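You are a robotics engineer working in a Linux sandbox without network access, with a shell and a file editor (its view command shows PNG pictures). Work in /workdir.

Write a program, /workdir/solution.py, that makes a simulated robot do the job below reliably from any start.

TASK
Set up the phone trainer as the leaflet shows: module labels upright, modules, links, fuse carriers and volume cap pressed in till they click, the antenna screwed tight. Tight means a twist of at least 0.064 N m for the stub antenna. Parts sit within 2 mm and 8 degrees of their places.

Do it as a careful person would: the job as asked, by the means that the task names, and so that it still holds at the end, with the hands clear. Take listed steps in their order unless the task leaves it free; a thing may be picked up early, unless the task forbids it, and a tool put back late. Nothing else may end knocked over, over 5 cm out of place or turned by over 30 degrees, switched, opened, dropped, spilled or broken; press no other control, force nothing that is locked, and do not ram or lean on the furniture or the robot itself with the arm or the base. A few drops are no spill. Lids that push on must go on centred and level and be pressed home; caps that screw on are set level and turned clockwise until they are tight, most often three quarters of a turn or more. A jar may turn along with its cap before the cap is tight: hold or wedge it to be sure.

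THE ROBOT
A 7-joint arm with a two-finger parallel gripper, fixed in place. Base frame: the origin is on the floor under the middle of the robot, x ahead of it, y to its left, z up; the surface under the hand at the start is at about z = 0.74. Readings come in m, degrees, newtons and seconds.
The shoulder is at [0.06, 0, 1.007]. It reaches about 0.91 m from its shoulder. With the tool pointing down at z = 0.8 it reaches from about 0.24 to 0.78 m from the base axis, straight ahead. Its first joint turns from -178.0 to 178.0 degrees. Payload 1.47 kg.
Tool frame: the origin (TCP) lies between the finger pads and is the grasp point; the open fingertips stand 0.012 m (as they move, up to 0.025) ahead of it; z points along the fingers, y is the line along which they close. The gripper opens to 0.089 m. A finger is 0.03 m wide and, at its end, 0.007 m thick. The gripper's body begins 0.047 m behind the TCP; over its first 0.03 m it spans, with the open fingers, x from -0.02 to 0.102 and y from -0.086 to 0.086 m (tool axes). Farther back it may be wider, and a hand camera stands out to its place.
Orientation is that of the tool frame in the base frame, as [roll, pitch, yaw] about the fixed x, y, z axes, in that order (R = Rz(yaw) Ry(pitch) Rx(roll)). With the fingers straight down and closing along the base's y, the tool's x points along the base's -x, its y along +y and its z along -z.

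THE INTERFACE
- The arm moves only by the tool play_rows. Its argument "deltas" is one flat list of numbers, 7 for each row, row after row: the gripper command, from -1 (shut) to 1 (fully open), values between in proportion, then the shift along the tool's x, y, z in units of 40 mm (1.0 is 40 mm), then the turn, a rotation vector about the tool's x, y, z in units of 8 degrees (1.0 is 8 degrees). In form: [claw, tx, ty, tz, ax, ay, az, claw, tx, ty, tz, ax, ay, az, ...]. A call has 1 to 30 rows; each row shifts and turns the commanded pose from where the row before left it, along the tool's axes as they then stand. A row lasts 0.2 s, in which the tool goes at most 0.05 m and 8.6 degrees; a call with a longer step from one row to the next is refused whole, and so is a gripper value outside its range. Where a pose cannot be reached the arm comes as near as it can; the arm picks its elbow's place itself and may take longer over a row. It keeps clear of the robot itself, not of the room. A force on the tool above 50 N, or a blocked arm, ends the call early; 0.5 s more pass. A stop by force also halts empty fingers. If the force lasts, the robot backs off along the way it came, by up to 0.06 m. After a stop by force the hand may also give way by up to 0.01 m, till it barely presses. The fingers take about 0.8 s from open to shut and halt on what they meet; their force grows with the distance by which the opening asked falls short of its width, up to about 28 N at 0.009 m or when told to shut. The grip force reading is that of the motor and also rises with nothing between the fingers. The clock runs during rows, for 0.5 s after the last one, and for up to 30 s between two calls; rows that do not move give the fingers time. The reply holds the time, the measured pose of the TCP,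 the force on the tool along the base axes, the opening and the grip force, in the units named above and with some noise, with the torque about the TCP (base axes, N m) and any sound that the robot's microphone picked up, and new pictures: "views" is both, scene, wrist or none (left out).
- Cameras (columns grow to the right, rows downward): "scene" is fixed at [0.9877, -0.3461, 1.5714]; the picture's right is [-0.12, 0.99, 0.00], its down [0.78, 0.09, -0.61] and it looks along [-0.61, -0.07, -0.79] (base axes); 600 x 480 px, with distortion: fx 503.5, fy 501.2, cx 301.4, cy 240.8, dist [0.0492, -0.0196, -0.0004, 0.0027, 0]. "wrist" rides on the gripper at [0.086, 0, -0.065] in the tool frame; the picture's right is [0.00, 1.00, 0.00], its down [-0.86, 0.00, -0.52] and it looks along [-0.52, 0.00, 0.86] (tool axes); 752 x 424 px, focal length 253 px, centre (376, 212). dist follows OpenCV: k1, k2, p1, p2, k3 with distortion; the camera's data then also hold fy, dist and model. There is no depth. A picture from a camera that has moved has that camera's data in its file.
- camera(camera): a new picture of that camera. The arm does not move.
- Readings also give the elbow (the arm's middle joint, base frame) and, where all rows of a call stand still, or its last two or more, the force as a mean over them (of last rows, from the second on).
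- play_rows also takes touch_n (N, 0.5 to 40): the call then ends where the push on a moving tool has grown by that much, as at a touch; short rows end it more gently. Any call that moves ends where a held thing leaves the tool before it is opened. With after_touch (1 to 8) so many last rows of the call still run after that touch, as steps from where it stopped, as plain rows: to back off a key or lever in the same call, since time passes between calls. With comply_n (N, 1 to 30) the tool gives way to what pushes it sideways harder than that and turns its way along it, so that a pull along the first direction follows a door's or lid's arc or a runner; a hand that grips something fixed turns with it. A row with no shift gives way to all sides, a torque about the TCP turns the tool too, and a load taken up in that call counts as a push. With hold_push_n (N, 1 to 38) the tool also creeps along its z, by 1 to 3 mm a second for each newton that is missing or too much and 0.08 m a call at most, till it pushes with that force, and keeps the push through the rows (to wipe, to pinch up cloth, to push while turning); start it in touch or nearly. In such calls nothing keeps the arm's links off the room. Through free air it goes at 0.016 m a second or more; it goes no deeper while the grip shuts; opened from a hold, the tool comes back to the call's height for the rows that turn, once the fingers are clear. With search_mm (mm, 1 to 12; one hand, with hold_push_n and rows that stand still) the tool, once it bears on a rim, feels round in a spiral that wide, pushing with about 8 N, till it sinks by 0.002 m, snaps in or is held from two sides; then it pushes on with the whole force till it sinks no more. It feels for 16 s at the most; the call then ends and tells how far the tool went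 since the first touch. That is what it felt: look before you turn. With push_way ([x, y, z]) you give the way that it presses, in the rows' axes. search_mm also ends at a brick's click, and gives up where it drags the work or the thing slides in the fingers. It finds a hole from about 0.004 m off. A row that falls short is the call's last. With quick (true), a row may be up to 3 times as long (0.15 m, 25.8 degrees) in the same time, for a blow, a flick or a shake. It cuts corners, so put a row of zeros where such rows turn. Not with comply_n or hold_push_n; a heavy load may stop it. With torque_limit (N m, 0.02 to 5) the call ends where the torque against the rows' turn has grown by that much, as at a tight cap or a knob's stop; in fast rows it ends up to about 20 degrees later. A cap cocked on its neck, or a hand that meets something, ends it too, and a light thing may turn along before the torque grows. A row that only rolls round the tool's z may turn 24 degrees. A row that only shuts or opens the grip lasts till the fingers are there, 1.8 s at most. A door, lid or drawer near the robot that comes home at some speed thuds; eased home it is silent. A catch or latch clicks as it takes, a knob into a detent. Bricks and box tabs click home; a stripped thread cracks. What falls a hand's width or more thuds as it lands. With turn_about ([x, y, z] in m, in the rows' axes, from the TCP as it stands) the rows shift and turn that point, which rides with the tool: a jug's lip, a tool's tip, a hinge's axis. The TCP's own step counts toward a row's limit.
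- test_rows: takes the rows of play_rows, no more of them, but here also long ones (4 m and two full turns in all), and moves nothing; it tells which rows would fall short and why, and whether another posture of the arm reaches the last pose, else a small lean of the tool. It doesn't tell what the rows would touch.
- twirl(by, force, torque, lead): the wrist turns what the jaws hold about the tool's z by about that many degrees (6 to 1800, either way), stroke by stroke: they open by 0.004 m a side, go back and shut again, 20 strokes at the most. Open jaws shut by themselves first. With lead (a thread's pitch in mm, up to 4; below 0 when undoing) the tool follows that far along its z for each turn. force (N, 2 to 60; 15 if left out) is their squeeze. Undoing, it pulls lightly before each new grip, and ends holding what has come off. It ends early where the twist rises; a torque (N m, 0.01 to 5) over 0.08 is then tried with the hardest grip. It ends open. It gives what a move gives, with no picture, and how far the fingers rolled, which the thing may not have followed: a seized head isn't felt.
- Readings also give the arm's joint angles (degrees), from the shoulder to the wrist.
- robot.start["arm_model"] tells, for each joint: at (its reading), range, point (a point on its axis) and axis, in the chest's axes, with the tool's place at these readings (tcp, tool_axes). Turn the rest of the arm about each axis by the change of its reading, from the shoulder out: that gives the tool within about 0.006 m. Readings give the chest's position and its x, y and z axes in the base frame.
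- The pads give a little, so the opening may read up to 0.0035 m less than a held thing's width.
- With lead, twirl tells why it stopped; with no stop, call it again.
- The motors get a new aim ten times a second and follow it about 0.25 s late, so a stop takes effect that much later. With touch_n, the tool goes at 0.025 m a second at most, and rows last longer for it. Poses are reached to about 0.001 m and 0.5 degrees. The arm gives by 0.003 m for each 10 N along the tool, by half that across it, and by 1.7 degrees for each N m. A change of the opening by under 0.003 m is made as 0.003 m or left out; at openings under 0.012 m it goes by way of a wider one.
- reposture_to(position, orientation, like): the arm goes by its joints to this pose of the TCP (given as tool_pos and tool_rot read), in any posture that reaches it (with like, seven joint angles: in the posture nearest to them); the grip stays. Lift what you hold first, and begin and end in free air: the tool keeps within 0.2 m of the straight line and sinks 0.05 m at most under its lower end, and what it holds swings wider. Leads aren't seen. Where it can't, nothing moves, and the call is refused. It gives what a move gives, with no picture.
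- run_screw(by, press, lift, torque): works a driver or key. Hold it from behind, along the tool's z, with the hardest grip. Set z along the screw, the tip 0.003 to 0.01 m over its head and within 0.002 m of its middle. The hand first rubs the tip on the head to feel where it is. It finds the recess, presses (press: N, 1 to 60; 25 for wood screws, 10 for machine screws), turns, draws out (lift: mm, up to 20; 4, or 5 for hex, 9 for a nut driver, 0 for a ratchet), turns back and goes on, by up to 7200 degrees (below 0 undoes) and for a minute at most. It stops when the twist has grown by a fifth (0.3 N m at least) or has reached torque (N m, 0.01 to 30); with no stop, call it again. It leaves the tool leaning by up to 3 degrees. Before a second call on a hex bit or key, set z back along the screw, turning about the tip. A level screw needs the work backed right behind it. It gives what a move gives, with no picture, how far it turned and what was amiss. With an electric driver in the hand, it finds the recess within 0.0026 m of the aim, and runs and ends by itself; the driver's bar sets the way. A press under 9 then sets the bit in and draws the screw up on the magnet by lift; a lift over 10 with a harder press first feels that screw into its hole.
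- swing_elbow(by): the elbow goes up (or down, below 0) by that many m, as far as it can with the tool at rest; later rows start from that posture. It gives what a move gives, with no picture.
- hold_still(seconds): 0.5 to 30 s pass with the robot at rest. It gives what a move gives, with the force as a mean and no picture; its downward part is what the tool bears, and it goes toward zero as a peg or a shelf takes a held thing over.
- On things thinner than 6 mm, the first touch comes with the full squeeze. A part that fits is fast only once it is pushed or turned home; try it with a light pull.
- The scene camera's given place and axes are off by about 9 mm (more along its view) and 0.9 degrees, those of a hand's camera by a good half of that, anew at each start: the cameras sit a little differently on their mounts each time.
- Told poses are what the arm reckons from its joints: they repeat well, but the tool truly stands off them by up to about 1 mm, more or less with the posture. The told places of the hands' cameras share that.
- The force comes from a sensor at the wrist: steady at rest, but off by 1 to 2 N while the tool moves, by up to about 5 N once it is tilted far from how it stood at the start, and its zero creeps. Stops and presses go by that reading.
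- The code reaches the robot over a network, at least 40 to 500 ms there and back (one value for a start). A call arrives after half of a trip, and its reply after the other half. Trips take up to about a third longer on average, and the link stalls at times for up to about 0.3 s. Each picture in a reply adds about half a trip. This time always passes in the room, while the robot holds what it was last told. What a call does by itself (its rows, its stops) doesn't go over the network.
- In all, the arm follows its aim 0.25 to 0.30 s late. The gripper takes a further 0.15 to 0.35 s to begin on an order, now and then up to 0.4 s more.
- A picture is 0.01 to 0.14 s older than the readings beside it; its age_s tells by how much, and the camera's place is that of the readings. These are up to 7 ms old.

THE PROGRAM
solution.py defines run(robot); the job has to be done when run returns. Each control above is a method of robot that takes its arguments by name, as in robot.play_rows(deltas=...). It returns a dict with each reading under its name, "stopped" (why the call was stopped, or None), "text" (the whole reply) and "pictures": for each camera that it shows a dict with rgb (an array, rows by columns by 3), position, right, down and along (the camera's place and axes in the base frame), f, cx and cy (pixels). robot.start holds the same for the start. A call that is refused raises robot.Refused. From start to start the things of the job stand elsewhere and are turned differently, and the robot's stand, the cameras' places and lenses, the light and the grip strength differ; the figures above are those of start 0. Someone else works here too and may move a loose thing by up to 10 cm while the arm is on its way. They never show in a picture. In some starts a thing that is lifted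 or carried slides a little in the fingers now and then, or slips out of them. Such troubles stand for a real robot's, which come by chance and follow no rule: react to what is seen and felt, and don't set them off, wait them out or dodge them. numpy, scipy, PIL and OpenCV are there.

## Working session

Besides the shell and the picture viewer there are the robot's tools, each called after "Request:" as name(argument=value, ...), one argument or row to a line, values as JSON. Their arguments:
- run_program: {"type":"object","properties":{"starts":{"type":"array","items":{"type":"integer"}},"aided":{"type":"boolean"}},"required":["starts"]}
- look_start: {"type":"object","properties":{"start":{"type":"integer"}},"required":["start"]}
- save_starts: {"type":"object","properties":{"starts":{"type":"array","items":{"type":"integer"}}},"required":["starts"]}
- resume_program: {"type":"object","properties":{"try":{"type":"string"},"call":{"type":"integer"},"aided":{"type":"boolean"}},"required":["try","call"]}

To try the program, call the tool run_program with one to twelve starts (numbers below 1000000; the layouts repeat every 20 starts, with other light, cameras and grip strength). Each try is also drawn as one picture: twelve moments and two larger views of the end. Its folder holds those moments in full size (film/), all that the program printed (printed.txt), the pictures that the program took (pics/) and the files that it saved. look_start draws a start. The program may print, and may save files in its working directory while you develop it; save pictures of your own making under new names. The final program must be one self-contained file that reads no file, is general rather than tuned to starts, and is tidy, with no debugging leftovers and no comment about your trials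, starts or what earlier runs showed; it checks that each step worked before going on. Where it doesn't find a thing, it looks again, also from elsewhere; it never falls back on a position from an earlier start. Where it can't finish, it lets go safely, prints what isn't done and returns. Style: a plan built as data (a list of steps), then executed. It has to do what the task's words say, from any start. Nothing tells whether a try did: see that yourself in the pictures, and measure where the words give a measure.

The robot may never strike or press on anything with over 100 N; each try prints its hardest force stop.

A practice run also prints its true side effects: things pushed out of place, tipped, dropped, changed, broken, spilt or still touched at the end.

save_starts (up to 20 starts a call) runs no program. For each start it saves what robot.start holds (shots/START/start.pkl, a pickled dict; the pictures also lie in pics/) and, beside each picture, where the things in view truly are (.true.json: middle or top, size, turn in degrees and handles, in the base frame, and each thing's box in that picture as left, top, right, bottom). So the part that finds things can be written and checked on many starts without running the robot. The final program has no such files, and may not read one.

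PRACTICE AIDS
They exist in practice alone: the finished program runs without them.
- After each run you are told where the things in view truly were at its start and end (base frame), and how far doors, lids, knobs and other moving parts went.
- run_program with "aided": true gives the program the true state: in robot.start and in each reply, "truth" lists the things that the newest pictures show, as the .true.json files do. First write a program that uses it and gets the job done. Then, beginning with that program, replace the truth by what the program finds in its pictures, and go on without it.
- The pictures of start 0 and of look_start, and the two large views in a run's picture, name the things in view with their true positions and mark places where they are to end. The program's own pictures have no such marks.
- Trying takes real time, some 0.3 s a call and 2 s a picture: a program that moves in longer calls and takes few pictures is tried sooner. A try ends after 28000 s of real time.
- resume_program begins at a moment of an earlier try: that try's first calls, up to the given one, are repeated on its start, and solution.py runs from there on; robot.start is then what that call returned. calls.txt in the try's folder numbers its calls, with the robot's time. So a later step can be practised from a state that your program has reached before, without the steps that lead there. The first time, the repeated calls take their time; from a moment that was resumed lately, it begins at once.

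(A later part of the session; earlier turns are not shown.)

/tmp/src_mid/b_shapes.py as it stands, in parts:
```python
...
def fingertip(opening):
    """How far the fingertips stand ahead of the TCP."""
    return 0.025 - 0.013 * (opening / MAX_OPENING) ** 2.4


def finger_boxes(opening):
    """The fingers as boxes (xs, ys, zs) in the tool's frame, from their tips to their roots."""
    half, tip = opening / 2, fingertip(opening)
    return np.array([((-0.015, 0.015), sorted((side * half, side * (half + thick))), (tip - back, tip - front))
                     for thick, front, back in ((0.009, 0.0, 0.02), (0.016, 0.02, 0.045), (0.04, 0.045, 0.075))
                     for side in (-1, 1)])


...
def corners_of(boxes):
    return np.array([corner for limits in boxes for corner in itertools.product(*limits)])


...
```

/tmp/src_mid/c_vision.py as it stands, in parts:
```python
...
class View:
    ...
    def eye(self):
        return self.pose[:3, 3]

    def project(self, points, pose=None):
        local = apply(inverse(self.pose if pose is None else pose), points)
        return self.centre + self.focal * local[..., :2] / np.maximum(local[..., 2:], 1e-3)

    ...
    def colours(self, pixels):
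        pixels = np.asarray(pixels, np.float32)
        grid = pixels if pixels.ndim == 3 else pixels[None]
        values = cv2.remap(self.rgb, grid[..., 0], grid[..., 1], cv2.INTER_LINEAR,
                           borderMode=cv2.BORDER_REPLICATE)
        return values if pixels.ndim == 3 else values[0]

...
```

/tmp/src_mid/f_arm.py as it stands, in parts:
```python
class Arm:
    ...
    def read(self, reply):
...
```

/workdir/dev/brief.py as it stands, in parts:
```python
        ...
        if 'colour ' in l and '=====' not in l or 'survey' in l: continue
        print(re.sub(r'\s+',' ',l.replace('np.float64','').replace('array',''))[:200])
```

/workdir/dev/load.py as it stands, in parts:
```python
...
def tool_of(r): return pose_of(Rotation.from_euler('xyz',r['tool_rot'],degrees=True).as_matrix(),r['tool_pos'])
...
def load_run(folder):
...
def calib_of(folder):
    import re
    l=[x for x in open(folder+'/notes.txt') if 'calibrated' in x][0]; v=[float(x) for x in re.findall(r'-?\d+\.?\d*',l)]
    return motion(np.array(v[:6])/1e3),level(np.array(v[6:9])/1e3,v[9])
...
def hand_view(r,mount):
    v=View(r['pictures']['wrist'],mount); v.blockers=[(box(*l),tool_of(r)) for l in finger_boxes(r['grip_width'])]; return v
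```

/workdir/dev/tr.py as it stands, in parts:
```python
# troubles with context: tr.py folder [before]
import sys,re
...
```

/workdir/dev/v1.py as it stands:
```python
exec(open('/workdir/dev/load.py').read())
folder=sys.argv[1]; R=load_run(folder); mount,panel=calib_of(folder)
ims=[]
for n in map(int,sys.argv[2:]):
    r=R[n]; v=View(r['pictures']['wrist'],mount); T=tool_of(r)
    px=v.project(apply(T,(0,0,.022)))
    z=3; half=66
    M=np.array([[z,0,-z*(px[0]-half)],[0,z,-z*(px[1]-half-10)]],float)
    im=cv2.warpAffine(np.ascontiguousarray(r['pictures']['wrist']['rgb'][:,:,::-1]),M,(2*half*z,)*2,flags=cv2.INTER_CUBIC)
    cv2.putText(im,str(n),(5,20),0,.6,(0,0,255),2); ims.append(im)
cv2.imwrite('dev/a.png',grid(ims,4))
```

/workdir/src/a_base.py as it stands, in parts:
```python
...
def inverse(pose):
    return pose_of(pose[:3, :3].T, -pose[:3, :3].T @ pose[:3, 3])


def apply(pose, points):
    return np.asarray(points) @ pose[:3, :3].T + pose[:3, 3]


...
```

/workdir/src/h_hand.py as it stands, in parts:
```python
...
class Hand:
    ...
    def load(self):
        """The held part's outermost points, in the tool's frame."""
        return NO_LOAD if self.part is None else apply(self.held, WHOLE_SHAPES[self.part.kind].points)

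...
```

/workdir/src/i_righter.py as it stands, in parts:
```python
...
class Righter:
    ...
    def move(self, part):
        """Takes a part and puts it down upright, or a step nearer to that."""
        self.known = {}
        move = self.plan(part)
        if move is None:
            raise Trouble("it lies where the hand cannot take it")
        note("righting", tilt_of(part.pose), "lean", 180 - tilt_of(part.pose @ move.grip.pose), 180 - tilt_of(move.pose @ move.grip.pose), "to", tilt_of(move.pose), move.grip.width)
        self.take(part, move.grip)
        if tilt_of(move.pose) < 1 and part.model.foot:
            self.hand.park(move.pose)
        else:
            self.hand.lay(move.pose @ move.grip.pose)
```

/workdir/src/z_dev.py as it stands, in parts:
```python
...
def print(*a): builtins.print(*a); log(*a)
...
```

Request:
run_program(
  starts=[12,14],
)

```text
start 12: the program ran to its end; ended at 13261 s after 5122 calls; force stops 1, the hardest at 50 N; side effects: none; picture: runs/021_start12/film.png
truly, at the start (base frame, m): phone trainer panel middle [0.414, -0.484, 0.764], turned 45.0 degrees; orange charger module middle [0.214, -0.67, 0.762], turned 45.0 degrees; green battery module middle [0.067, -0.704, 0.762], turned 45.0 degrees; red power module middle [0.226, -0.771, 0.762], turned 45.0 degrees; blue processor module middle [0.158, -0.613, 0.762], turned 45.0 degrees; teal display module middle [0.169, -0.715, 0.762], turned 45.0 degrees; yellow audio module middle [0.271, -0.726, 0.762], turned 45.0 degrees; purple memory module middle [0.112, -0.658, 0.762], turned 45.0 degrees; white radio module middle [0.124, -0.76, 0.762], turned 45.0 degrees; black bridging link middle [0.486, -0.25, 0.761], turned 45.0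 degrees; black bridging link middle [0.571, -0.165, 0.761], turned 45.0 degrees; black bridging link middle [0.572, -0.251, 0.761], turned 45.0 degrees; black bridging link middle [0.614, -0.209, 0.761], turned 45.0 degrees; black bridging link middle [0.573, -0.337, 0.761], turned 45.0 degrees; black bridging link middle [0.66, -0.339, 0.761], turned 45.0 degrees; red bridging link middle [0.528, -0.207, 0.761], turned 45.0 degrees
truly, at the end (base frame, m): phone trainer panel middle [0.414, -0.484, 0.764], turned 45.0 degrees; orange charger module middle [0.281, -0.529, 0.781], turned 45.0 degrees; green battery module middle [0.226, -0.583, 0.759], turned 45.0 degrees; red power module middle [0.4, -0.411, 0.781], turned 45.0 degrees; blue processor module middle [0.459, -0.351, 0.781], turned 45.0 degrees; teal display module middle [0.325, -0.573, 0.78], turned 45.0 degrees; yellow audio module middle [0.384, -0.514, 0.781], turned 45.0 degrees; purple memory module middle [0.443, -0.455, 0.781], turned 45.0 degrees; white radio module middle [0.486, -0.401, 0.789], turned 12.0 degrees; black bridging link middle [0.37, -0.441, 0.78], turned 44.0 degrees; black bridging link middle [0.414, -0.484, 0.78], turned 45.0 degrees; black bridging link middle [0.523, -0.33, 0.76], turned 121.0 degrees; black bridging link middle [0.444, -0.392, 0.788], turned -18.0 degrees; black bridging link middle [0.311, -0.5, 0.78], turned 46.0 degrees; black bridging link middle [0.447, -0.415, 0.78], turned -111.0 degrees; red bridging link middle [0.666, -0.155, 0.75], turned 129.0 degrees
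 no way there; nothing moved.
The red link: there is no stand from which to take it anew.
The red link: the arm refused a move: it found no way there; nothing moved.
The red link: there is no stand from which to take it anew.
The red link: the arm refused a move: it found no way there; nothing moved.
The red link: there is no stand from which to take it anew.
The red link: the arm refused a move: it found no way there; nothing moved.
FAILED Step(number=5, kind='link', colour='red', place=(0.074, -0.064), finish='press')
The grey fuse carrier: none stands within reach.
The grey fuse carrier: it lies where the hand cannot take it.
The grey fuse carrier: it lies where the hand cannot take it.
The grey fuse carrier: it lies where the hand cannot take it.
The grey fuse carrier: it lies where the hand cannot take it.
The grey fuse carrier: it lies where the hand cannot take it.
The grey fuse carrier: it lies where the hand cannot take it.
The grey fuse carrier: it lies where the hand cannot take it.
FAILED Step(number=6, kind='fuse carrier', colour='grey', place=(0.024, -0.064), finish='press')
The black volume cap: dropped on purpose.
The black volume cap: it will not stand up.
The black volume cap: it will not stand up.
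The black volume cap: it will not stand up.
The black volume cap: it will not stand up.
The black volume cap: it will not stand up.
The black volume cap: the fingers met something on the way down.
The black volume cap: the fingers met something on the way down.
FAILED Step(number=7, kind='volume cap', colour='black', place=(0.13, -0.064), finish='press')
The black antenna: dropped on purpose.
The black antenna: the fingers met something on the way down.
The black antenna: the fingers met something on the way down.
The black antenna: the fingers met something on the way down.
The black antenna: the fingers met something on the way down.
The black antenna: the fingers met something on the way down.
The black antenna: the fingers met something on the way down.
The black antenna: the fingers met something on the way down.
FAILED Step(number=7, kind='antenna', colour='black', place=(0.146, 0.096), finish='screw')
Not done: the green module of step 2.
Not done: the white module of step 3.
Not done: the black link of step 4.
Not done: the black link of step 4.
Not done: the black link of step 4.
Not done: the red link of step 5.
Not done: the grey fuse carrier of step 6.
Not done: the black volume cap of step 7.
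Not done: the black antenna of step 7.

start 14: the program ran to its end; ended at 15821 s after 5931 calls; force stops 4, the hardest at 50 N; side effects: none; picture: runs/021_start14/film.png
truly, at the start (base frame, m): phone trainer panel middle [0.414, -0.484, 0.764], turned 45.0 degrees; orange charger module middle [0.214, -0.67, 0.762], turned 45.0 degrees; green battery module middle [0.067, -0.704, 0.762], turned 45.0 degrees; red power module middle [0.226, -0.771, 0.762], turned 45.0 degrees; blue processor module middle [0.158, -0.613, 0.762], turned 45.0 degrees; teal display module middle [0.169, -0.715, 0.762], turned 45.0 degrees; yellow audio module middle [0.271, -0.726, 0.762], turned 45.0 degrees; purple memory module middle [0.112, -0.658, 0.762], turned 45.0 degrees; white radio module middle [0.124, -0.76, 0.762], turned 45.0 degrees; black bridging link middle [0.486, -0.25, 0.761], turned 45.0 degrees; black bridging link middle [0.571, -0.165, 0.761], turned 45.0 degrees; black bridging link middle [0.572, -0.251, 0.761], turned 45.0 degrees; black bridging link middle [0.614, -0.209, 0.761], turned 45.0 degrees; black bridging link middle [0.573, -0.337, 0.761], turned 45.0 degrees; black bridging link middle [0.66, -0.339, 0.761], turned 45.0 degrees; red bridging link middle [0.528, -0.207, 0.761], turned 45.0 degrees
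truly, at the end (base frame, m): phone trainer panel middle [0.414, -0.484, 0.764], turned 45.0 degrees; orange charger module middle [0.281, -0.53, 0.781], turned 45.0 degrees; green battery module middle [0.34, -0.47, 0.781], turned 45.0 degrees; red power module middle [0.4, -0.411, 0.781], turned 45.0 degrees; blue processor module middle [0.459, -0.351, 0.781], turned 45.0 degrees; teal display module middle [0.325, -0.573, 0.781], turned 45.0 degrees; yellow audio module middle [0.384, -0.514, 0.781], turned 45.0 degrees; purple memory module middle [0.443, -0.455, 0.781], turned 45.0 degrees; white radio module middle [0.668, -0.157, 0.759], turned -134.0 degrees; black bridging link middle [0.37, -0.441, 0.78], turned -135.0 degrees; black bridging link middle [0.473, -0.425, 0.78], turned 45.0 degrees; black bridging link middle [0.637, -0.12, 0.75], turned -46.0 degrees; black bridging link middle [0.645, -0.139, 0.768], turned -42.0 degrees; black bridging link middle [0.31, -0.5, 0.78], turned 45.0 degrees; black bridging link middle [0.354, -0.544, 0.78], turned 45.0 degrees; red bridging link middle [0.511, -0.477, 0.78], turned 45.0 degrees
.
FAILED Step(number=3, kind='module', colour='white', place=(0.126, 0.0), finish='press')
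The black link: dropped on purpose.
The black link: dropped on purpose.
The black link: a place is out of the arm's reach.
The black link: there is no free way for the arm.
The black link: there is no stand from which to take it anew.
The black link: the fingers met something on the way down.
The black link: the fingers met something on the way down.
The black link: the fingers met something on the way down.
The black link: the fingers met something on the way down.
FAILED Step(number=4, kind='link', colour='black', place=(0.084, 0.062), finish='press')
The black link: dropped on purpose.
The black link: dropped on purpose.
The black link: it lies where the hand cannot take it.
The black link: the fingers met something on the way down.
The black link: the fingers met something on the way down.
The black link: the fingers met something on the way down.
The black link: the fingers met something on the way down.
The black link: the fingers met something on the way down.
The black link: the fingers met something on the way down.
FAILED Step(number=4, kind='link', colour='black', place=(0.0, 0.0), finish='press')
The red link: dropped on purpose.
The grey fuse carrier: dropped on purpose.
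The grey fuse carrier: it lies where the hand cannot take it.
The grey fuse carrier: it lies where the hand cannot take it.
The grey fuse carrier: the fingers met something on the way down.
The grey fuse carrier: it lies where the hand cannot take it.
The grey fuse carrier: it lies where the hand cannot take it.
The grey fuse carrier: it is not to be found.
The grey fuse carrier: it lies where the hand cannot take it.
FAILED Step(number=6, kind='fuse carrier', colour='grey', place=(-0.126, -0.064), finish='press')
The black volume cap: dropped on purpose.
The black volume cap: it is not to be found.
The black volume cap: it is not to be found.
The black volume cap: it is not to be found.
The black volume cap: it is not to be found.
The black volume cap: it is not to be found.
The black volume cap: it is not to be found.
The black volume cap: it is not to be found.
FAILED Step(number=7, kind='volume cap', colour='black', place=(0.13, -0.064), finish='press')
The black antenna: dropped on purpose.
Not done: the white module of step 3.
Not done: the black link of step 4.
Not done: the black link of step 4.
Not done: the grey fuse carrier of step 6.
Not done: the black volume cap of step 7.
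```

```bash
cd /workdir; du -sh runs/021*; df -h /workdir | tail -1; cat > dev/rec.py <<'EOF'
# recoveries: rec.py folder [step numbers] [max lines]
import sys,re
L=[re.sub(r' +',' ',l.replace('np.float64','').replace('array','')).rstrip() for l in open(sys.argv[1]+'/notes.txt')]
want=[int(x) for x in sys.argv[2].split(',')] if len(sys.argv)>2 else None; mx=int(sys.argv[3]) if len(sys.argv)>3 else 30
steps=[]; n=0
for l in L:
    if l.startswith('#'): n=int(l.split()[0][1:]); continue
    if '=====' in l: steps.append([l])
    elif steps: steps[-1].append('%d %s'%(n,re.sub(r'(\.\d\d)\d+',r'\1',l)))
for k,s in enumerate(steps):
    t='\n'.join(s)
    if want is None:
        if 'DROP' in t or 'The ' in t: print(k,s[0][9:50],'moves',t.count('righting'),'troubles',t.count(' The '),'FAILED'*('FAILED' in t),re.findall(r'DROP.*',t)[:1])
    elif k in want:
        print(s[0]); print('\n'.join([l[:125] for l in s[1:] if re.search('DROP|found|righting|laid|parked|The |home|FAILED|sight',l)][:mx]))
EOF
python dev/rec.py runs/021_start12; python dev/rec.py runs/021_start14
```

```text
787M	runs/021_start12
927M	runs/021_start14
/dev/vda        252G  4.8G   77G   6% /
1 44 (2, 'module', 'green', (-0.042, 0.062) moves 7 troubles 8 FAILED ['DROP 1 [-168.31 74.85 100.46]']
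2 170 (2, 'module', 'red', (0.042, 0.062),  moves 5 troubles 7  ['DROP 2 [40.59 63.94 97.66]']
4 363 (3, 'module', 'teal', (-0.126, 0.0),  moves 1 troubles 1  ['DROP 0 [-335.97 8.5 99.26]']
5 446 (3, 'module', 'yellow', (-0.042, 0.0) moves 1 troubles 1  ['DROP 1 [ 8.44 24.08 101.56]']
6 517 (3, 'module', 'purple', (0.042, 0.0), moves 3 troubles 3  ['DROP 0 [-334.59 88.95 96.46]']
7 606 (3, 'module', 'white', (0.126, 0.0),  moves 0 troubles 8 FAILED ['DROP 2 [124.19 7.27 101.06]']
9 2826 (4, 'link', 'black', (0.0, 0.062), ' moves 0 troubles 2  ['DROP 1 [119.18 58.84 99.06]']
10 2892 (4, 'link', 'black', (0.084, 0.062), moves 0 troubles 8 FAILED ['DROP 1 [ 71.3 76.36 100.46]']
11 2997 (4, 'link', 'black', (-0.084, 0.0),  moves 0 troubles 8 FAILED ['DROP 1 [30.58 15.17 99.86]']
13 3126 (4, 'link', 'black', (0.084, 0.0), ' moves 0 troubles 8 FAILED []
14 3227 (5, 'link', 'red', (-0.076, -0.064), moves 1 troubles 1  ['DROP 2 [-75.9 -63.6 99.36]']
15 3297 (5, 'link', 'red', (0.074, -0.064),  moves 15 troubles 8 FAILED ['DROP 3 [ 75.87 -66.83 67.26]']
17 3665 (6, 'fuse carrier', 'grey', (0.024,  moves 1 troubles 8 FAILED []
18 4140 (7, 'volume cap', 'black', (0.13, -0 moves 44 troubles 8 FAILED ['DROP 2 [127.73 -64.38 91.06]']
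19 4976 (7, 'antenna', 'black', (0.146, 0.09 moves 7 troubles 8 FAILED ['DROP 2 [141.65 94.04 113.96]']
0 14 (2, 'module', 'orange', (-0.126, 0.062 moves 1 troubles 1  ['DROP 2 [-125.9 62.79 97.21]']
2 120 (2, 'module', 'red', (0.042, 0.062),  moves 2 troubles 3  ['DROP 1 [79.07 69.39 97.71]']
3 249 (2, 'module', 'blue', (0.126, 0.062), moves 0 troubles 1  ['DROP 0 [-270.52 89.21 97.41]']
4 289 (3, 'module', 'teal', (-0.126, 0.0),  moves 2 troubles 2  ['DROP 2 [-125.42 -3.04 98.81]']
6 420 (3, 'module', 'purple', (0.042, 0.0), moves 3 troubles 2  ['DROP 0 [-339.1 93.16 97.81]']
7 546 (3, 'module', 'white', (0.126, 0.0),  moves 1 troubles 8 FAILED ['DROP 2 [125.61 6.95 101.41]']
9 2187 (4, 'link', 'black', (0.0, 0.062), ' moves 2 troubles 1  ['DROP 1 [ 92.49 79.67 103.41]']
10 2268 (4, 'link', 'black', (0.084, 0.062), moves 9 troubles 8 FAILED ['DROP 1 [ 49.75 58.09 100.71]']
11 2457 (4, 'link', 'black', (-0.084, 0.0),  moves 0 troubles 1  ['DROP 2 [-84.73 -0.03 99.31]']
12 2491 (4, 'link', 'black', (0.0, 0.0), 'pr moves 6 troubles 8 FAILED ['DROP 1 [100.79 17.08 100.11]']
14 2650 (5, 'link', 'red', (-0.076, -0.064), moves 0 troubles 1  ['DROP 3 [-76.16 -64.12 67.91]']
16 2718 (6, 'fuse carrier', 'grey', (-0.126, moves 3 troubles 8 FAILED ['DROP 2 [-128.24 -63.09 105.81]']
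18 3739 (7, 'volume cap', 'black', (0.13, -0 moves 1 troubles 8 FAILED ['DROP 3 [123. -56.05 68.51]']
19 5886 (7, 'antenna', 'black', (0.146, 0.09 moves 0 troubles 1  ['DROP 1 [180.47 66.56 114.31]']
```

```bash
cd /workdir && python dev/rec.py runs/021_start12 1,2,6,7 22
```

```text
 . ===== 44 (2, 'module', 'green', (-0.042, 0.062), 'press')
46  . sight green module [0.34 0.25 0.09] 0.92 green module [0.33 0.25 0.02] 0.93
53  . DROP 1 [-168.31 74.85 100.46]
53 The green module: dropped on purpose.
67  . found 0.92 False [-202.28 65.33 -18.71] [-0. 0.54 0.84]
67  . righting 32.90 lean 15.00 17.90 to 0.0 0.03
70 The green module: the fingers met something on the way down.
83  . found 0.90 False [-202.48 65.42 -18.52] [0. 0.54 0.84]
83  . righting 32.99 lean 0.00 32.99 to 0.0 0.03
86 The green module: the fingers met something on the way down.
99  . found 0.91 False [-202.47 65.56 -18.93] [0. 0.54 0.84]
99  . righting 33.01 lean 0.03 33.01 to 0.0 0.03
102 The green module: the fingers met something on the way down.
115  . found 0.89 False [-202.39 65.44 -18.73] [0. 0.54 0.84]
115  . righting 32.95 lean 0.07 32.95 to 0.0 0.03
118 The green module: the fingers met something on the way down.
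131  . found 0.90 False [-202.48 65.55 -18.6 ] [0. 0.55 0.84]
131  . righting 33.03 lean 0.00 33.03 to 0.0 0.03
134 The green module: the fingers met something on the way down.
147  . found 0.90 False [-202.55 65.4 -18.76] [-0. 0.54 0.84]
147  . righting 32.94 lean 0.06 32.94 to 0.0 0.03
150 The green module: the fingers met something on the way down.
163  . found 0.92 False [-202.45 65.37 -18.64] [0. 0.54 0.84]
 . ===== 170 (2, 'module', 'red', (0.042, 0.062), 'press')
172  . sight red module [0.49 0.13 0.11] 0.98 red module [0.52 0.26 0.01] 0.98
188  . parked [ 0.23 0.56 -0.53]
194  . sight red module [ 0.3 0.02 -0.75] 0.96 red module [ 0.29 -0.28 -0.24] 0.96
201  . DROP 2 [40.59 63.94 97.66]
201 The red module: dropped on purpose.
215  . found 0.78 False [79.2 66.29 18.21] [-1. -0. -0.]
215  . righting 90.08 lean 60.00 30.08 to 0.0 0.03
222 The red module: the arm refused a move: it found no way there; nothing moved.
226 The red module: there is no stand from which to take it anew.
233  . laid [ -1.53 -0.89 -13.64]
244  . found 0.88 False [411.28 85.1 -10.9 ] [-1. 0. -0.]
244  . righting 90.02 lean 38.00 52.02 to 0.0 0.03
252 The red module: the arm refused a move: it found no way there; nothing moved.
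256 The red module: there is no stand from which to take it anew.
263  . laid [ -0.04 -0.54 -11.24]
274  . found 0.84 False [410.51 67.07 -10.69] [-1. -0. 0.]
274  . righting 89.97 lean 0.01 0.02 to 89.99 0.03
283  . laid [ 0.18 -0.1 -0.64]
292  . found 0.79 False [399.27 69.89 -11.44] [-1. 0. -0.]
292  . righting 90.05 lean 38.00 52.05 to 0.0 0.03
292 The red module: there is no free way for the arm.
303  . found 0.82 False [399.48 70.33 -11.2 ] [-1. 0. -0.]
 . ===== 517 (3, 'module', 'purple', (0.042, 0.0), 'press')
519  . sight purple module [0.09 0.22 0.01] 0.93 purple module [ 0.13 0.24 -0.03] 0.94
525  . DROP 0 [-334.59 88.95 96.46]
525 The purple module: dropped on purpose.
537  . found 0.95 True [-338.02 88.96 -11.93] [0.28 0.02 0.96]
537  . righting 16.52 lean 16.46 1.43 to 0.0 0.03
537 The purple module: a place is out of the arm's reach.
550  . found 0.92 True [-338.34 88.51 -11.64] [0.28 0.02 0.96]
550  . righting 16.19 lean 16.14 1.24 to 0.0 0.03
550 The purple module: a place is out of the arm's reach.
563  . found 0.93 True [-338.35 88.46 -11.56] [0.28 0.02 0.96]
563  . righting 16.17 lean 1.16 16.13 to 0.0 0.03
573  . parked [-0.6 -0.39 0.83]
579  . sight purple module [-0.2 0.66 -0.87] 0.94 purple module [-0.17 0.29 -0.29] 0.91
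591  . home module False [ -0.02 1.31 5.4 -53.04 -3.7 10.65]
 . ===== 606 (3, 'module', 'white', (0.126, 0.0), 'press')
610  . sight white module [ 0.15 0.25 -0.12] 0.92 white module [ 0.06 0.24 -0.06] 0.92
617  . DROP 2 [124.19 7.27 101.06]
617 The white module: dropped on purpose.
927 The white module: it is not to be found.
1238 The white module: it is not to be found.
1549 The white module: it is not to be found.
1842 The white module: it is not to be found.
2161 The white module: it is not to be found.
2488 The white module: it is not to be found.
2793 The white module: it is not to be found.
2793 FAILED Step(number=3, kind='module', colour='white', place=(0.12, 0.0), finish='press')
```

```bash
cd /workdir && python dev/rec.py runs/021_start14 2,4,6,7,10 24
```

```text
 . ===== 120 (2, 'module', 'red', (0.042, 0.062), 'press')
122  . sight red module [-0.08 -0.26 -0.02] 0.89 red module [-0.1 0.08 -0.19] 0.93
136  . parked [-0.15 1.82 0.11]
142  . sight red module [-0.36 0.47 -0.66] 0.95 red module [-0.39 0.17 -0.18] 0.94
149  . DROP 1 [79.07 69.39 97.71]
149 The red module: dropped on purpose.
163  . found 0.77 False [70.78 64.87 17.82] [-1. -0. 0.]
163  . righting 89.98 lean 60.00 29.98 to 0.0 0.03
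181  . parked [-1.73 0.85 5.8 ]
181 The red module: it does not go down on its stand.
185 The red module: there is no stand from which to take it anew.
192  . laid [ -0.94 -1.48 -13.99]
203  . found 0.75 False [411.48 82.53 -11.36] [-1. 0. -0.]
203  . righting 90.12 lean 45.00 45.12 to 0.0 0.03
220  . parked [-1.11 0.22 0.3 ]
226  . sight red module [-0.61 1. -0.15] 0.90 red module [-0.56 0.8 0.07] 0.91
237  . home module False [ 0.23 2.13 6.34 -11.89 5.7 -10.71]
 . ===== 289 (3, 'module', 'teal', (-0.126, 0.0), 'press')
291  . sight teal module [-0.18 0.05 0.11] 0.96 teal module [-0.17 0.08 0.06] 0.96
298  . DROP 2 [-125.42 -3.04 98.81]
298 The teal module: dropped on purpose.
312  . found 0.85 False [-201.8 -13.06 -5.71] [ 0. -0. -1.]
312  . righting 179.91 lean 45.00 45.08 to 89.99 0.03
323  . laid [0.44 0.1 0.29]
333  . found 0.83 False [416.77 76.86 -11.5 ] [-1. -0. -0.]
333  . righting 90.03 lean 45.00 45.03 to 0.0 0.03
352  . parked [-4.32 0.56 -0.1 ]
358  . sight teal module [-0.74 0.86 -0.59] 0.83 teal module [-0.65 0.05 -0.1 ] 0.85
362 The teal module: the arm refused a move: it found no way there; nothing moved.
375  . home module False [ 0.63 2.28 4.83 -42.93 21.78 0.49]
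 . ===== 420 (3, 'module', 'purple', (0.042, 0.0), 'press')
422  . sight purple module [-0.19 0.57 -0.07] 0.93 purple module [-0.18 0.56 -0.07] 0.93
428  . DROP 0 [-339.1 93.16 97.81]
428 The purple module: dropped on purpose.
460  . found 0.76 True [-360.14 93.23 -4.68] [ 0.97 -0.03 0.24]
460  . righting 76.10 lean 1.59 13.90 to 89.99 0.03
471  . laid [ 0.68 -0.03 0.02]
480  . found 0.75 False [397.34 69.62 -11.47] [ 1. -0. -0.]
480  . righting 90.18 lean 38.00 52.18 to 8.53e-07 0.03
480 The purple module: there is no free way for the arm.
491  . found 0.79 False [397.34 69.69 -11.35] [ 1. -0. -0.]
491  . righting 90.21 lean 30.00 60.21 to 8.53e-07 0.03
512  . parked [ 0.48 1.69 -0.1 ]
518  . sight purple module [-0.1 1.54 -0.26] 0.95 purple module [-0.13 1.39 -0.06] 0.95
530  . home module False [ -0.73 0.19 6.2 -59.54 -13.11 2.49]
 . ===== 546 (3, 'module', 'white', (0.126, 0.0), 'press')
550  . sight white module [ 0.01 -0.52 0.08] 0.93 white module [-0.1 -0.53 0.16] 0.93
557  . DROP 2 [125.61 6.95 101.41]
557 The white module: dropped on purpose.
869 The white module: it is not to be found.
1199 The white module: it is not to be found.
1512 The white module: it is not to be found.
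1537  . found 0.73 False [126.73 -10.98 10.56] [-0. 0.54 0.84]
1537  . righting 32.91 lean 0.00 32.91 to 8.53e-07 0.03
1544 The white module: the arm refused a move: it found no way there; nothing moved.
1548 The white module: there is no stand from which to take it anew.
1555  . laid [ 1.11 0.51 -11.49]
1858 The white module: it is not to be found.
2153 The white module: it is not to be found.
2153 FAILED Step(number=3, kind='module', colour='white', place=(0.12, 0.0), finish='press')
 . ===== 2268 (4, 'link', 'black', (0.084, 0.062), 'press')
2270  . sight black link [ 0.45 0.03 -0.1 ] 0.95 black link [ 0.46 0.09 -0.09] 0.95
2277  . DROP 1 [ 49.75 58.09 100.71]
2277 The black link: dropped on purpose.
2291  . found 0.72 False [87.22 79.63 6. ] [ 0. -1. -0.]
2291  . righting 90.02 lean 0.02 0.00 to 89.99 0.03
2300  . laid [ -0.1 -1.09 -38.82]
2311  . found 0.85 True [403.99 94.79 -6.16] [ 0.53 -0.61 -0.59]
2311  . righting 126.50 lean 53.01 0.63 to 89.99 0.02
2311 The black link: a place is out of the arm's reach.
2324  . found 0.82 True [403.96 94.74 -6.15] [ 0.55 -0.6 -0.59]
2324  . righting 126.10 lean 35.95 29.68 to 89.99 0.02
2332 The black link: there is no free way for the arm.
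2336 The black link: there is no stand from which to take it anew.
2343  . laid [ 0.84 0.99 -40.67]
2354  . found 0.85 False [417.43 138.55 -23.17] [-0. 1. -0.]
2354  . righting 90.02 lean 0.00 0.02 to 89.99 0.02
2363  . laid [ 0.47 -0.19 -39.88]
2374  . found 0.88 False [423.53 106.05 -8.21] [ 0. -0. -1.]
2374  . righting 179.91 lean 60.00 29.91 to 89.99 0.02
2385  . laid [-16.62 0.18 -28.52]
2402  . found 0.56 False [420.42 99.39 -23.33] [ 0. 1. -0.]
2402  . righting 90.00 lean 52.00 38.00 to 0.0 0.02
2407 The black link: the fingers met something on the way down.
2418  . found 0.69 False [420.45 99.53 -23.11] [ 0. 1. -0.]
```

```bash
cd /workdir && ls -l --time-style=full-iso runs/021_start14/{notes.txt,film.png,solution.py} runs/021_start14/pics/000_wrist.png solution.py 2>&1 | awk '{print $6,$7,$9}'; python dev/rec.py runs/021_start12 9,10,15,18,19 13;  grep -E "^#(6[7-9]|70|85|86) " runs/021_start12/notes.txt | awk '{$1=$1};1' | cut -c1-130
```

```text
1970-01-01 00:00:00.000000000 runs/021_start14/film.png
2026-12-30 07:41:07.164019567 runs/021_start14/notes.txt
1970-01-01 00:00:00.000000000 runs/021_start14/pics/000_wrist.png
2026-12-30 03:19:54.893526005 runs/021_start14/solution.py
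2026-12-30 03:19:23.642729567 solution.py
 . ===== 2826 (4, 'link', 'black', (0.0, 0.062), 'press')
2828  . sight black link [ 0.05 -0.25 -0.01] 0.96 black link [-0. -0.19 -0.06] 0.96
2835  . DROP 1 [119.18 58.84 99.06]
2835 The black link: dropped on purpose.
2849  . found 0.80 False [187.26 31.88 -7.52] [-0. 0. -1.]
2849 The black link: it lies where the hand cannot take it.
2862  . found 0.91 False [217.72 115.49 -17.34] [ 0. -0. 1.]
2864  . sight black link [-0.55 0.13 -0.65] 0.96 black link [0.18 0.16 0.01] 0.95
2879  . home link False [-0.38 -0.02 1.61 -5.37 0.88 -1.04]
 . ===== 2892 (4, 'link', 'black', (0.084, 0.062), 'press')
2894  . sight black link [0.4 0.37 0.02] 0.95 black link [ 0.38 0.45 -0.04] 0.95
2901  . DROP 1 [ 71.3 76.36 100.46]
2901 The black link: dropped on purpose.
2915  . found 0.69 False [75.55 20. 6.52] [ 0. -1. -0.]
2915 The black link: it lies where the hand cannot take it.
2928  . found 0.71 False [75.54 19.8 6.63] [ 0. -1. 0.]
2928 The black link: it lies where the hand cannot take it.
2941  . found 0.72 False [75.68 20.05 6.35] [ 0. -1. -0.]
2941 The black link: it lies where the hand cannot take it.
2954  . found 0.69 False [75.63 19.87 6.71] [-0. 1. 0.]
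2954 The black link: it lies where the hand cannot take it.
2967  . found 0.74 False [75.58 19.84 6.71] [ 0. -1. 0.]
2967 The black link: it lies where the hand cannot take it.
 . ===== 3297 (5, 'link', 'red', (0.074, -0.064), 'press')
3299  . sight red link [-0.28 -0.01 0.02] 0.95 red link [-0.3 -0.01 -0.04] 0.95
3307  . DROP 3 [ 75.87 -66.83 67.26]
3307 The red link: dropped on purpose.
3321  . found 0.83 False [ 75.12 -88.72 6.67] [-0. -1. 0.]
3321  . righting 89.99 lean 0.00 0.00 to 89.99 0.02
3330  . laid [0.25 0.82 0.89]
3341  . found 0.86 False [398.99 69.48 -23.1 ] [-0. -1. -0.]
3341  . righting 90.04 lean 0.01 0.04 to 89.99 0.02
3350  . laid [ 0.28 0.45 -0.09]
3361  . found 0.75 False [400.11 69.97 -23.27] [ 0. 1. -0.]
3361  . righting 90.02 lean 0.00 0.02 to 89.99 0.02
3370  . laid [-0.13 0.4 0.37]
3381  . found 0.81 False [400.02 69.83 -23.01] [-0. -1. -0.]
 . ===== 4140 (7, 'volume cap', 'black', (0.13, -0.064), 'press')
4142  . sight black volume cap [ 0.04 -0.06 -0.02] 0.92 black volume cap [ 0.03 -0.06 -0.01] 0.92
4149  . DROP 2 [127.73 -64.38 91.06]
4149 The black volume cap: dropped on purpose.
4161  . found 0.94 False [130.74 -63.71 14.08] [ 0. 0. -1.]
4161  . righting 179.99 lean 60.00 28.50 to 91.5 0.02
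4174  . laid [-1.91 -0.31 -2.99]
4183  . found 0.86 True [399.17 68.6 -7.1 ] [0. 1. 0.06]
4183  . righting 86.44 lean 0.08 5.05 to 91.5 0.02
4192  . laid [ 1.02 0.16 -11.64]
4201  . found 0.82 True [403.93 64.19 -6.6 ] [0.03 1. 0.08]
4201  . righting 85.64 lean 1.56 5.85 to 91.5 0.02
4210  . laid [ 1.43 0.06 -13.23]
4219  . found 0.84 True [403.94 64.13 -6.97] [-0.02 1. 0.08]
 . ===== 4976 (7, 'antenna', 'black', (0.146, 0.096), 'screw')
4978  . sight black antenna [ 0.4 -0.23 0.06] 0.76 black antenna [ 0.35 -0.26 0.04] 0.76
4985  . DROP 2 [141.65 94.04 113.96]
4985 The black antenna: dropped on purpose.
4999  . found 0.85 False [132.18 110.93 8.86] [ 0. 1. -0.08]
4999  . righting 94.44 lean 30.00 64.44 to 8.53e-07 0.01
5003 The black antenna: the fingers met something on the way down.
5016  . found 0.87 False [132.21 110.91 9.08] [ 0. 1. -0.08]
5016  . righting 94.40 lean 52.00 42.40 to 8.53e-07 0.01
5021 The black antenna: the fingers met something on the way down.
5035  . found 0.85 False [132.18 111.05 8.71] [ 0. 1. -0.08]
5035  . righting 94.46 lean 60.00 34.46 to 8.53e-07 0.01
5040 The black antenna: the fingers met something on the way down.
5054  . found 0.88 False [132.23 110.88 9. ] [-1. 0. -0.08]
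#67 play t137 [-193.8 55.9 87.1] F [ 0.2 -0. -0.2] w 0.0888 J [-67 29 -4 97 -12 49 73] wrist
#68 repo t146 [-203.9 54.7 55.6] F [0.1 0.1 0.1] w 0.0888 J [-69 48 -4 67 -4 78 154]
#69 play t148 [-203.9 54.5 56. ] F [ 0.1 0. -0.1] w 0.0445 J [-69 48 -4 67 -4 78 154]
#70 play t150 [-203.3 55.2 16.5] F [0. 0.4 0.6] w 0.0445 J [-69 51 -4 69 -4 73 154] touch_n TOUCH
#85 play t187 [-204. 58.3 52.5] F [-0.1 -0. -0.1] w 0.0451 J [-72 36 -3 91 2 54 149]
#86 play t189 [-204.1 58.8 16.5] F [0.1 0.4 0.9] w 0.0451 J [-71 39 -3 92 3 50 149] touch_n TOUCH
```

```bash
cd /workdir && python dev/rec.py runs/021_start14 9,12,16,18,19 12
```

```text
 . ===== 2187 (4, 'link', 'black', (0.0, 0.062), 'press')
2189  . sight black link [ 0.37 -0.38 0.14] 0.93 black link [ 0.2 -0.35 -0. ] 0.93
2196  . DROP 1 [ 92.49 79.67 103.41]
2196 The black link: dropped on purpose.
2210  . found 0.68 False [148.17 85.21 14.2 ] [ 1. -0. -0.]
2210  . righting 90.08 lean 0.08 0.12 to 89.99 0.03
2219  . laid [ -0.33 -0.28 -38.63]
2230  . found 0.79 False [390.35 130.61 -23.13] [ 0. 1. -0.]
2230  . righting 90.03 lean 52.00 38.03 to 8.53e-07 0.02
2247  . parked [-0.49 3.4 -0.84]
2253  . sight black link [-1. 1.09 -0.21] 0.92 black link [-0.81 1.06 0.04] 0.92
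2266  . home link True [-0.34 0.21 0.45 -1.71 3.33 0.57]
 . ===== 2491 (4, 'link', 'black', (0.0, 0.0), 'press')
2493  . sight black link [0.16 0.13 0.08] 0.95 black link [ 0.08 0.22 -0.09] 0.95
2500  . DROP 1 [100.79 17.08 100.11]
2500 The black link: dropped on purpose.
2514  . found 0.75 True [195.11 33.79 -15.79] [ 0.63 0.78 -0.03]
2514 The black link: it lies where the hand cannot take it.
2533  . found 0.65 False [420.31 99.3 -23.5 ] [-0. 1. -0.]
2533  . righting 90.09 lean 0.00 0.09 to 89.99 0.02
2536 The black link: the fingers met something on the way down.
2549  . found 0.70 False [420.36 99.57 -23.19] [ 0. 1. -0.]
2549  . righting 90.01 lean 0.00 0.01 to 89.99 0.02
2552 The black link: the fingers met something on the way down.
2565  . found 0.75 False [420.45 99.4 -23.49] [ 0. 1. -0.]
 . ===== 2718 (6, 'fuse carrier', 'grey', (-0.126, -0.064), 'press')
2720  . sight grey fuse carrier [0.95 0.2 0.1 ] 0.89 grey fuse carrier [0.91 0.14 0.12] 0.88
2728  . DROP 2 [-128.24 -63.09 105.81]
2728 The grey fuse carrier: dropped on purpose.
2788  . found 0.55 False [-41.57 28. 5.79] [-0. -1. -0.]
2788 The grey fuse carrier: it lies where the hand cannot take it.
2859  . found 0.56 False [-41.79 30.36 5.84] [ 0. 1. -0.]
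2859 The grey fuse carrier: it lies where the hand cannot take it.
2988  . found 0.66 False [-126.27 -45.33 6.21] [-0. 1. 0.]
2988  . righting 89.94 lean 0.00 0.05 to 89.99 0.02
2997  . laid [ 0.02 0.12 -35.44]
3014  . found 0.68 True [194.02 33.09 -18.05] [ 0.26 0.97 -0.03]
3014  . righting 91.96 lean 21.03 17.03 to 89.99 0.02
 . ===== 3739 (7, 'volume cap', 'black', (0.13, -0.064), 'press')
3741  . sight black volume cap [0.22 0.19 0.01] 0.88 black volume cap [0.23 0.17 0.04] 0.88
3749  . DROP 3 [123. -56.05 68.51]
3749 The black volume cap: dropped on purpose.
3763  . found 0.90 True [126.41 -57.16 6.64] [-0.11 0.58 0.81]
3763  . righting 35.87 lean 30.57 5.41 to 0.0 0.02
3775  . laid [ -4.17 0.41 -37.89]
4074 The black volume cap: it is not to be found.
4369 The black volume cap: it is not to be found.
4688 The black volume cap: it is not to be found.
4993 The black volume cap: it is not to be found.
5284 The black volume cap: it is not to be found.
5581 The black volume cap: it is not to be found.
 . ===== 5886 (7, 'antenna', 'black', (0.146, 0.096), 'screw')
5888  . sight black antenna [-0.07 0.64 0.1 ] 0.60 black antenna [0.74 0.59 0.05] 0.68
5895  . DROP 1 [180.47 66.56 114.31]
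5895 The black antenna: dropped on purpose.
5909  . found 0.73 False [216.01 35.65 -28.81] [ 0. -0. 1.]
5911  . sight black antenna [-0.01 0.04 -0.14] 0.75 black antenna [ 0.15 -0.01 0.06] 0.75
```

```bash
cd /workdir && for f in 12 14; do grep -B1 -E "refused|no free way|out of the arm" runs/021_start$f/notes.txt | grep -v "^--" | sed -E 's/F \[[^]]*\]//; s/np.float64//g' | awk '{$1=$1};1' | cut -c1-110 | paste - - | awk '!s[substr($0,12,60)]++' | head -14; done; python - <<'EOF'
import pickle
s=pickle.load(open('/workdir/shots/12/start.pkl','rb')); print(s['arm_model']['range'])
EOF
python dev/v1.py runs/021_start12 61 63 65 67
```

```text
#222 play t487 [99.8 74.1 93.8] w 0.036 J [-21 23 -2 118 -68 68 137]	The red module: the arm refused a move: it found no way there; nothing moved.
#252 play t555 [409.6 104.5 83.4] w 0.036 J [-10 18 0 122 -70 22 -83]	The red module: the arm refused a move: it found no way there; nothing moved.
. righting 90.05900355266836 lean 38.00000794248214 52.05900355905864 to 0.0 0.036	The red module: there is no free way for the arm.
. righting 16.52552973889221 lean 16.464925510430902 1.4339734841114762 to 0.0 0.036	The purple module: a place is out of the arm's reach.
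. righting 16.195615954598914 lean 16.14871066027075 1.248444197819964 to 0.0 0.036	The purple module: a place is out of the arm's reach.
#3409 play t9307 [418.4 68.2 83.6] w 0.0272 J [ 5 65 -18 40 -13 100 -53]	The red link: the arm refused a move: it found no way there; nothing moved.
#3518 play t9565 [418.5 67.7 70.5] w 0.0272 J [ 4 65 -16 42 -15 98 -51]	The red link: the arm refused a move: it found no way there; nothing moved.
#3587 play t9727 [418. 67.9 70.4] w 0.0272 J [ 4 65 -17 41 -14 99 -52]	The red link: the arm refused a move: it found no way there; nothing moved.
#3636 play t9850 [417.3 68.8 70.7] w 0.0272 J [ 4 65 -16 41 -15 99 -52]	The red link: the arm refused a move: it found no way there; nothing moved.
#362 play t780 [-335.9 13.9 91.3] w 0.036 J [-82 48 -3 67 14 54 136]	The teal module: the arm refused a move: it found no way there; nothing moved.
. righting 90.18520358358437 lean 38.000010882433315 52.18520361106735 to 8.537736462515939e-07 0.036	The purple module: there is no free way for the arm.
#1544 play t4347 [124.8 -17.3 85.9] w 0.036 J [ -44 33 3 89 -2 58 -160]	The white module: the arm refused a move: it found no way there; nothing moved.
. righting 126.50522931558658 lean 53.01221066296044 0.6391358488682215 to 89.99999999999999 0.027	The black link: a place is out of the arm's reach.
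#2332 play t6710 [404.2 113.5 76.1] w 0.0272 J [ 46 30 -54 124 92 16 -5]	The black link: there is no free way for the arm.
[[-175.0, 175.0], [-116.0, 118.0], [-175.0, 175.0], [-3.0, 181.0], [-175.0, 175.0], [-95.0, 178.0], [-175.0, 175.0]]
```

View /workdir/dev/a.png

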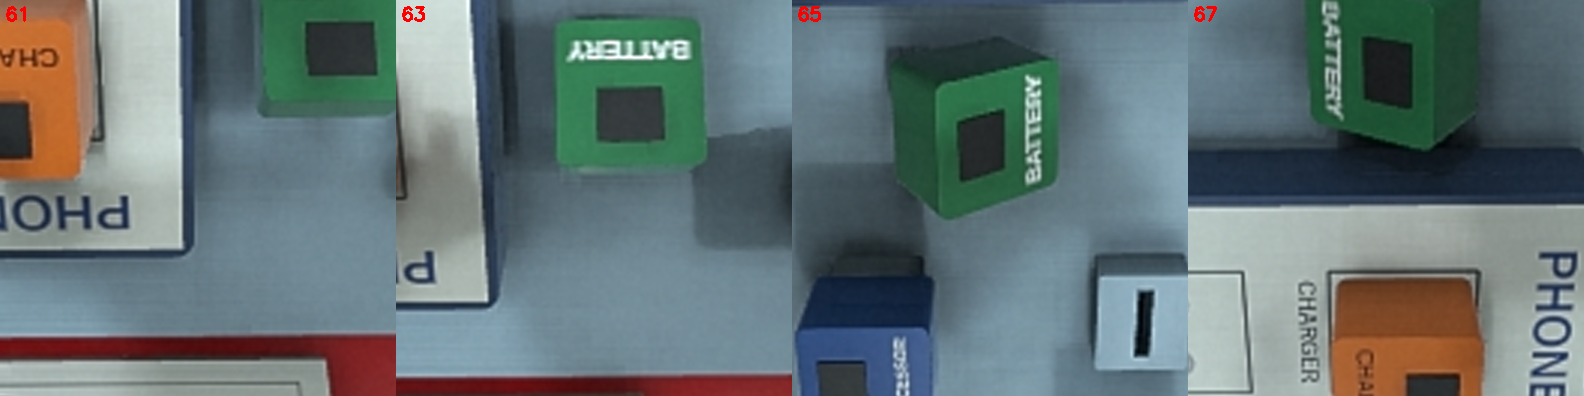

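```bash
cd /workdir && cat > dev/t32.py <<'EOF'
exec(open('/workdir/dev/load.py').read())
folder='runs/021_start12'; R=load_run(folder); mount,panel=calib_of(folder)
for n in (61,63,65,67):
    v=hand_view(R[n],mount); eye=apply(inverse(panel),v.eye)*1e3
    us=np.arange(-.190,-.160,.0005)
    for vv in (.10,.02):
        pr=v.colours(v.project(apply(panel,np.c_[us,np.full(len(us),vv),np.zeros(len(us))]))).mean(1)
        print(n,eye.round(),vv,' '.join('%d'%x for x in pr[::2]))
print(' '.join('%d'%x for x in us[::2]*1e3))
for n in (61,63):
    v=hand_view(R[n],mount); vs=np.arange(.108,.128,.001)
    print(n,' '.join('%d'%x for x in v.colours(v.project(apply(panel,np.c_[np.full(len(vs),-.14),vs,0*vs]))).mean(1)))
t=json.load(open(glob.glob('shots/12/*scene*.true.json')[0] if glob.glob('shots/12/*scene*.true.json') else glob.glob('shots/12/pics/*scene*.true.json')[0]))
print([x for x in (t['things'] if isinstance(t,dict) else t) if 'panel' in x['name']])
EOF
python dev/t32.py
```

```text
61 [-168.    3.  171.] 0.1 123 123 121 120 120 120 121 120 121 120 119 119 118 118 116 116 113 110 107 105 105 101 68 60 82 172 178 174 174 174
61 [-168.    3.  171.] 0.02 137 137 136 135 133 133 134 133 134 133 133 133 131 130 128 126 123 118 107 96 91 86 87 93 113 206 230 225 224 224
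63 [-192.  -14.  171.] 0.1 128 128 128 126 126 125 125 125 124 122 121 120 119 118 116 113 109 107 105 101 89 84 68 63 86 155 179 174 174 173
63 [-192.  -14.  171.] 0.02 136 133 133 133 132 132 131 131 130 127 124 123 122 117 110 94 84 79 78 84 85 85 88 90 105 218 228 223 224 224
65 [-124.   57.  171.] 0.1 122 123 123 124 126 126 126 125 125 125 125 123 122 122 121 120 119 117 112 109 107 97 67 65 122 184 179 178 178 176
65 [-124.   57.  171.] 0.02 145 143 142 142 141 140 139 139 139 136 135 135 133 131 130 129 127 123 124 124 121 107 90 93 155 213 211 210 212 211
67 [-262.   55.  171.] 0.1 85 84 82 78 75 70 65 61 57 43 39 41 41 41 43 44 44 43 43 43 44 47 53 53 70 140 154 148 147 147
67 [-262.   55.  171.] 0.02 110 109 107 103 96 84 73 70 68 51 41 42 45 46 47 48 47 47 47 49 48 50 66 74 80 135 188 190 188 187
-190 -189 -188 -187 -186 -185 -184 -183 -182 -181 -180 -179 -178 -177 -176 -175 -174 -173 -172 -170 -169 -168 -167 -166 -165 -164 -163 -162 -161 -160
61 144 149 153 159 151 97 60 65 101 107 108 111 114 116 120 123 125 127 129 132 134
63 152 154 155 162 155 85 56 89 142 150 149 147 149 152 152 153 154 154 154 154 153
[{'name': 'phone trainer panel', 'centre': [0.414, -0.484, 0.764], 'size': [0.336, 0.232, 0.041], 'yaw': 45.0, 'tilt': 0, 'foot_top_z': [0.744, 0.785], 'box': [199, 196, 389, 333]}]
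```

```bash
cd /workdir && cat > dev/t33.py <<'EOF'
exec(open('/workdir/dev/load.py').read())
folder='runs/021_start12'; R=load_run(folder); mount,panel=calib_of(folder)
for n in (70,86,102,118,134,150,166,5003,5021,5040):
    r=R[n]; T=inverse(panel)@tool_of(r); c=apply(T,corners_of(finger_boxes(r['grip_width'])[:2]))*1e3
    c=c[np.argsort(c[:,2])[:8]]
    print(n,r['stopped'] and 'stop',(T[:3,3]*1e3).round(1),'z',T[:3,2].round(2),'y',T[:3,1].round(2),'lowest',c[0].round(1),'umax',c[c[:,0].argmax()].round(1),'F',r['force'],'M',r['moment'])
print(R[86]['text'][:600])
EOF
python dev/t33.py; python - <<'EOF'
import cv2,glob
f=sorted(glob.glob('/workdir/runs/020_start13/pics/*scene*'));print(f)
EOF
```

```text
70 stop [-202.5   55.2   15.1] z [-0.    0.26 -0.97] y [1.   0.01 0.  ] lowest [-233.7   46.3  -10.6] umax [-171.2   46.7  -10.5] F [-0.3, 0.3, 0.6] M [0.0, -0.03, 0.01]
86 stop [-203.4   58.7   15.1] z [ 0.  0. -1.] y [1.   0.01 0.  ] lowest [-234.7   43.3   -7.5] umax [-171.6   44.1   -7.3] F [-0.2, 0.4, 0.9] M [0.02, -0.02, 0.03]
102 stop [-202.6   58.2   15. ] z [ 0.01  0.   -1.  ] y [1.   0.01 0.01] lowest [-233.7   43.    -7.8] umax [-170.9   43.4   -7.3] F [-0.2, 0.3, 0.5] M [0.01, -0.03, 0.03]
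118 stop [-202.7   52.5   15. ] z [ 0.   -0.01 -1.  ] y [ 1. -0.  0.] lowest [-234.1   67.4   -7.6] umax [-171.    67.3   -7.5] F [-0.1, 0.5, 0.6] M [0.01, -0.02, 0.04]
134 stop [-203.4   52.2   15. ] z [ 0. -0. -1.] y [1. 0. 0.] lowest [-234.8   67.    -7.6] umax [-171.9   37.2   -7.4] F [0.0, 0.4, 0.7] M [0.02, 0.0, 0.04]
150 stop [-203.3   63.9   15.4] z [-0.01  0.   -1.  ] y [ 1.   -0.   -0.01] lowest [-172.1   48.9   -7.3] umax [-172.    78.9   -7.3] F [-0.3, 0.4, 0.7] M [0.01, -0.03, 0.04]
166 stop [-203.1   48.7   15. ] z [-0.    0.26 -0.97] y [ 1.  0. -0.] lowest [-171.6   40.   -10.6] umax [-171.6   40.   -10.6] F [-0.2, 0.4, 1.0] M [0.02, -0.03, 0.03]
5003 stop [100.9  98.2  40.2] z [ 0.47  0.17 -0.87] y [-0.35  0.94 -0.  ] lowest [ 96.9 107.4  11.3] umax [131.3  89.2  26.3] F [0.3, 0.0, 0.4] M [0.11, -0.03, 0.18]
5021 stop [96.1 96.9 37.5] z [ 0.74  0.27 -0.62] y [ 0.34 -0.94  0.01] lowest [ 99.2 118.1  10.4] umax [112.2  82.4  10.6] F [-0.4, 0.0, 1.3] M [0.11, -0.07, 0.19]
5040 stop [88.9 94.4 35.5] z [ 0.82  0.29 -0.5 ] y [ 0.34 -0.94  0.  ] lowest [ 95.6 117.   10.1] umax [108.5  80.9  10.3] F [-0.1, -0.1, 1.0] M [0.13, -0.08, 0.2]
clock: 189.3
tool_pos: [0.2281, -0.5868, 0.7905]
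tool_rot: [179.8, -0.1, 135.6]
force: [-0.2, 0.4, 0.9]
moment: [0.02, -0.02, 0.03]
grip_width: 0.0451
finger_force: 0.0
joint angles: [-71.4, 39.0, -3.2, 91.8, 2.9, 49.5, 148.6]
elbow: [0.1291, -0.2141, 1.2019]
joints allow a turn about the tool's z of: [50.0, -360.0]
chest position: [-0.0001, -0.0, 1.007]
chest axes: [[1.0, 0.0, 0.0], [0.0, 1.0, 0.0], [0.0, 0.0, 1.0]]
stopped in row 3: the force on the tool changed by as much as was asked; the commanded pose now lies on the row's line, as far along as the tool got
['/workdir/runs/020_start13/pics/000_scene.json', '/workdir/runs/020_start13/pics/000_scene.png']
```

```bash
cd /workdir && cat > dev/t34.py <<'EOF'
exec(open('/workdir/dev/load.py').read())
folder='runs/020_start12'; R=load_run(folder); mount,panel=calib_of(folder)
ims=[]
cands=[n for n,r in R.items() if 'wrist' in r['pictures']]
for n in (5,[k for k in cands if abs(R[k]['grip_width']-.036)<.001][1],[k for k in cands if abs(R[k]['grip_width']-.012)<.001][2]):
    n=min(cands,key=lambda k:abs(k-n)); r=R[n]; v=hand_view(r,mount); T=tool_of(r); w=r['grip_width']
    c=v.project(apply(T,(0,w/2+.005,0.0))); z=4; M=np.array([[z,0,-z*(c[0]-60)],[0,z,-z*(c[1]-65)]],float)
    im=cv2.warpAffine((255*(r['pictures']['wrist']['rgb'][:,:,::-1]/255.)**.55).astype('u1'),M,(520,600),flags=cv2.INTER_CUBIC)
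    for x,col in ((.015,(0,255,0)),(0,(0,0,255))):
        tip=fingertip(w); P=[(0,0),(.009,0),(.009,.02),(.016,.02),(.016,.045),(.04,.045)]
        pts=v.project(apply(T,[(x,w/2+a,tip-b) for a,b in P])); q=(pts@M[:,:2].T+M[:,2]).astype(np.int32)
        cv2.polylines(im,[q],False,col,1)
    ims.append(im)
cv2.imwrite('dev/a.png',np.hstack(ims))
EOF
python dev/t34.py
```

```text
(no output)
```

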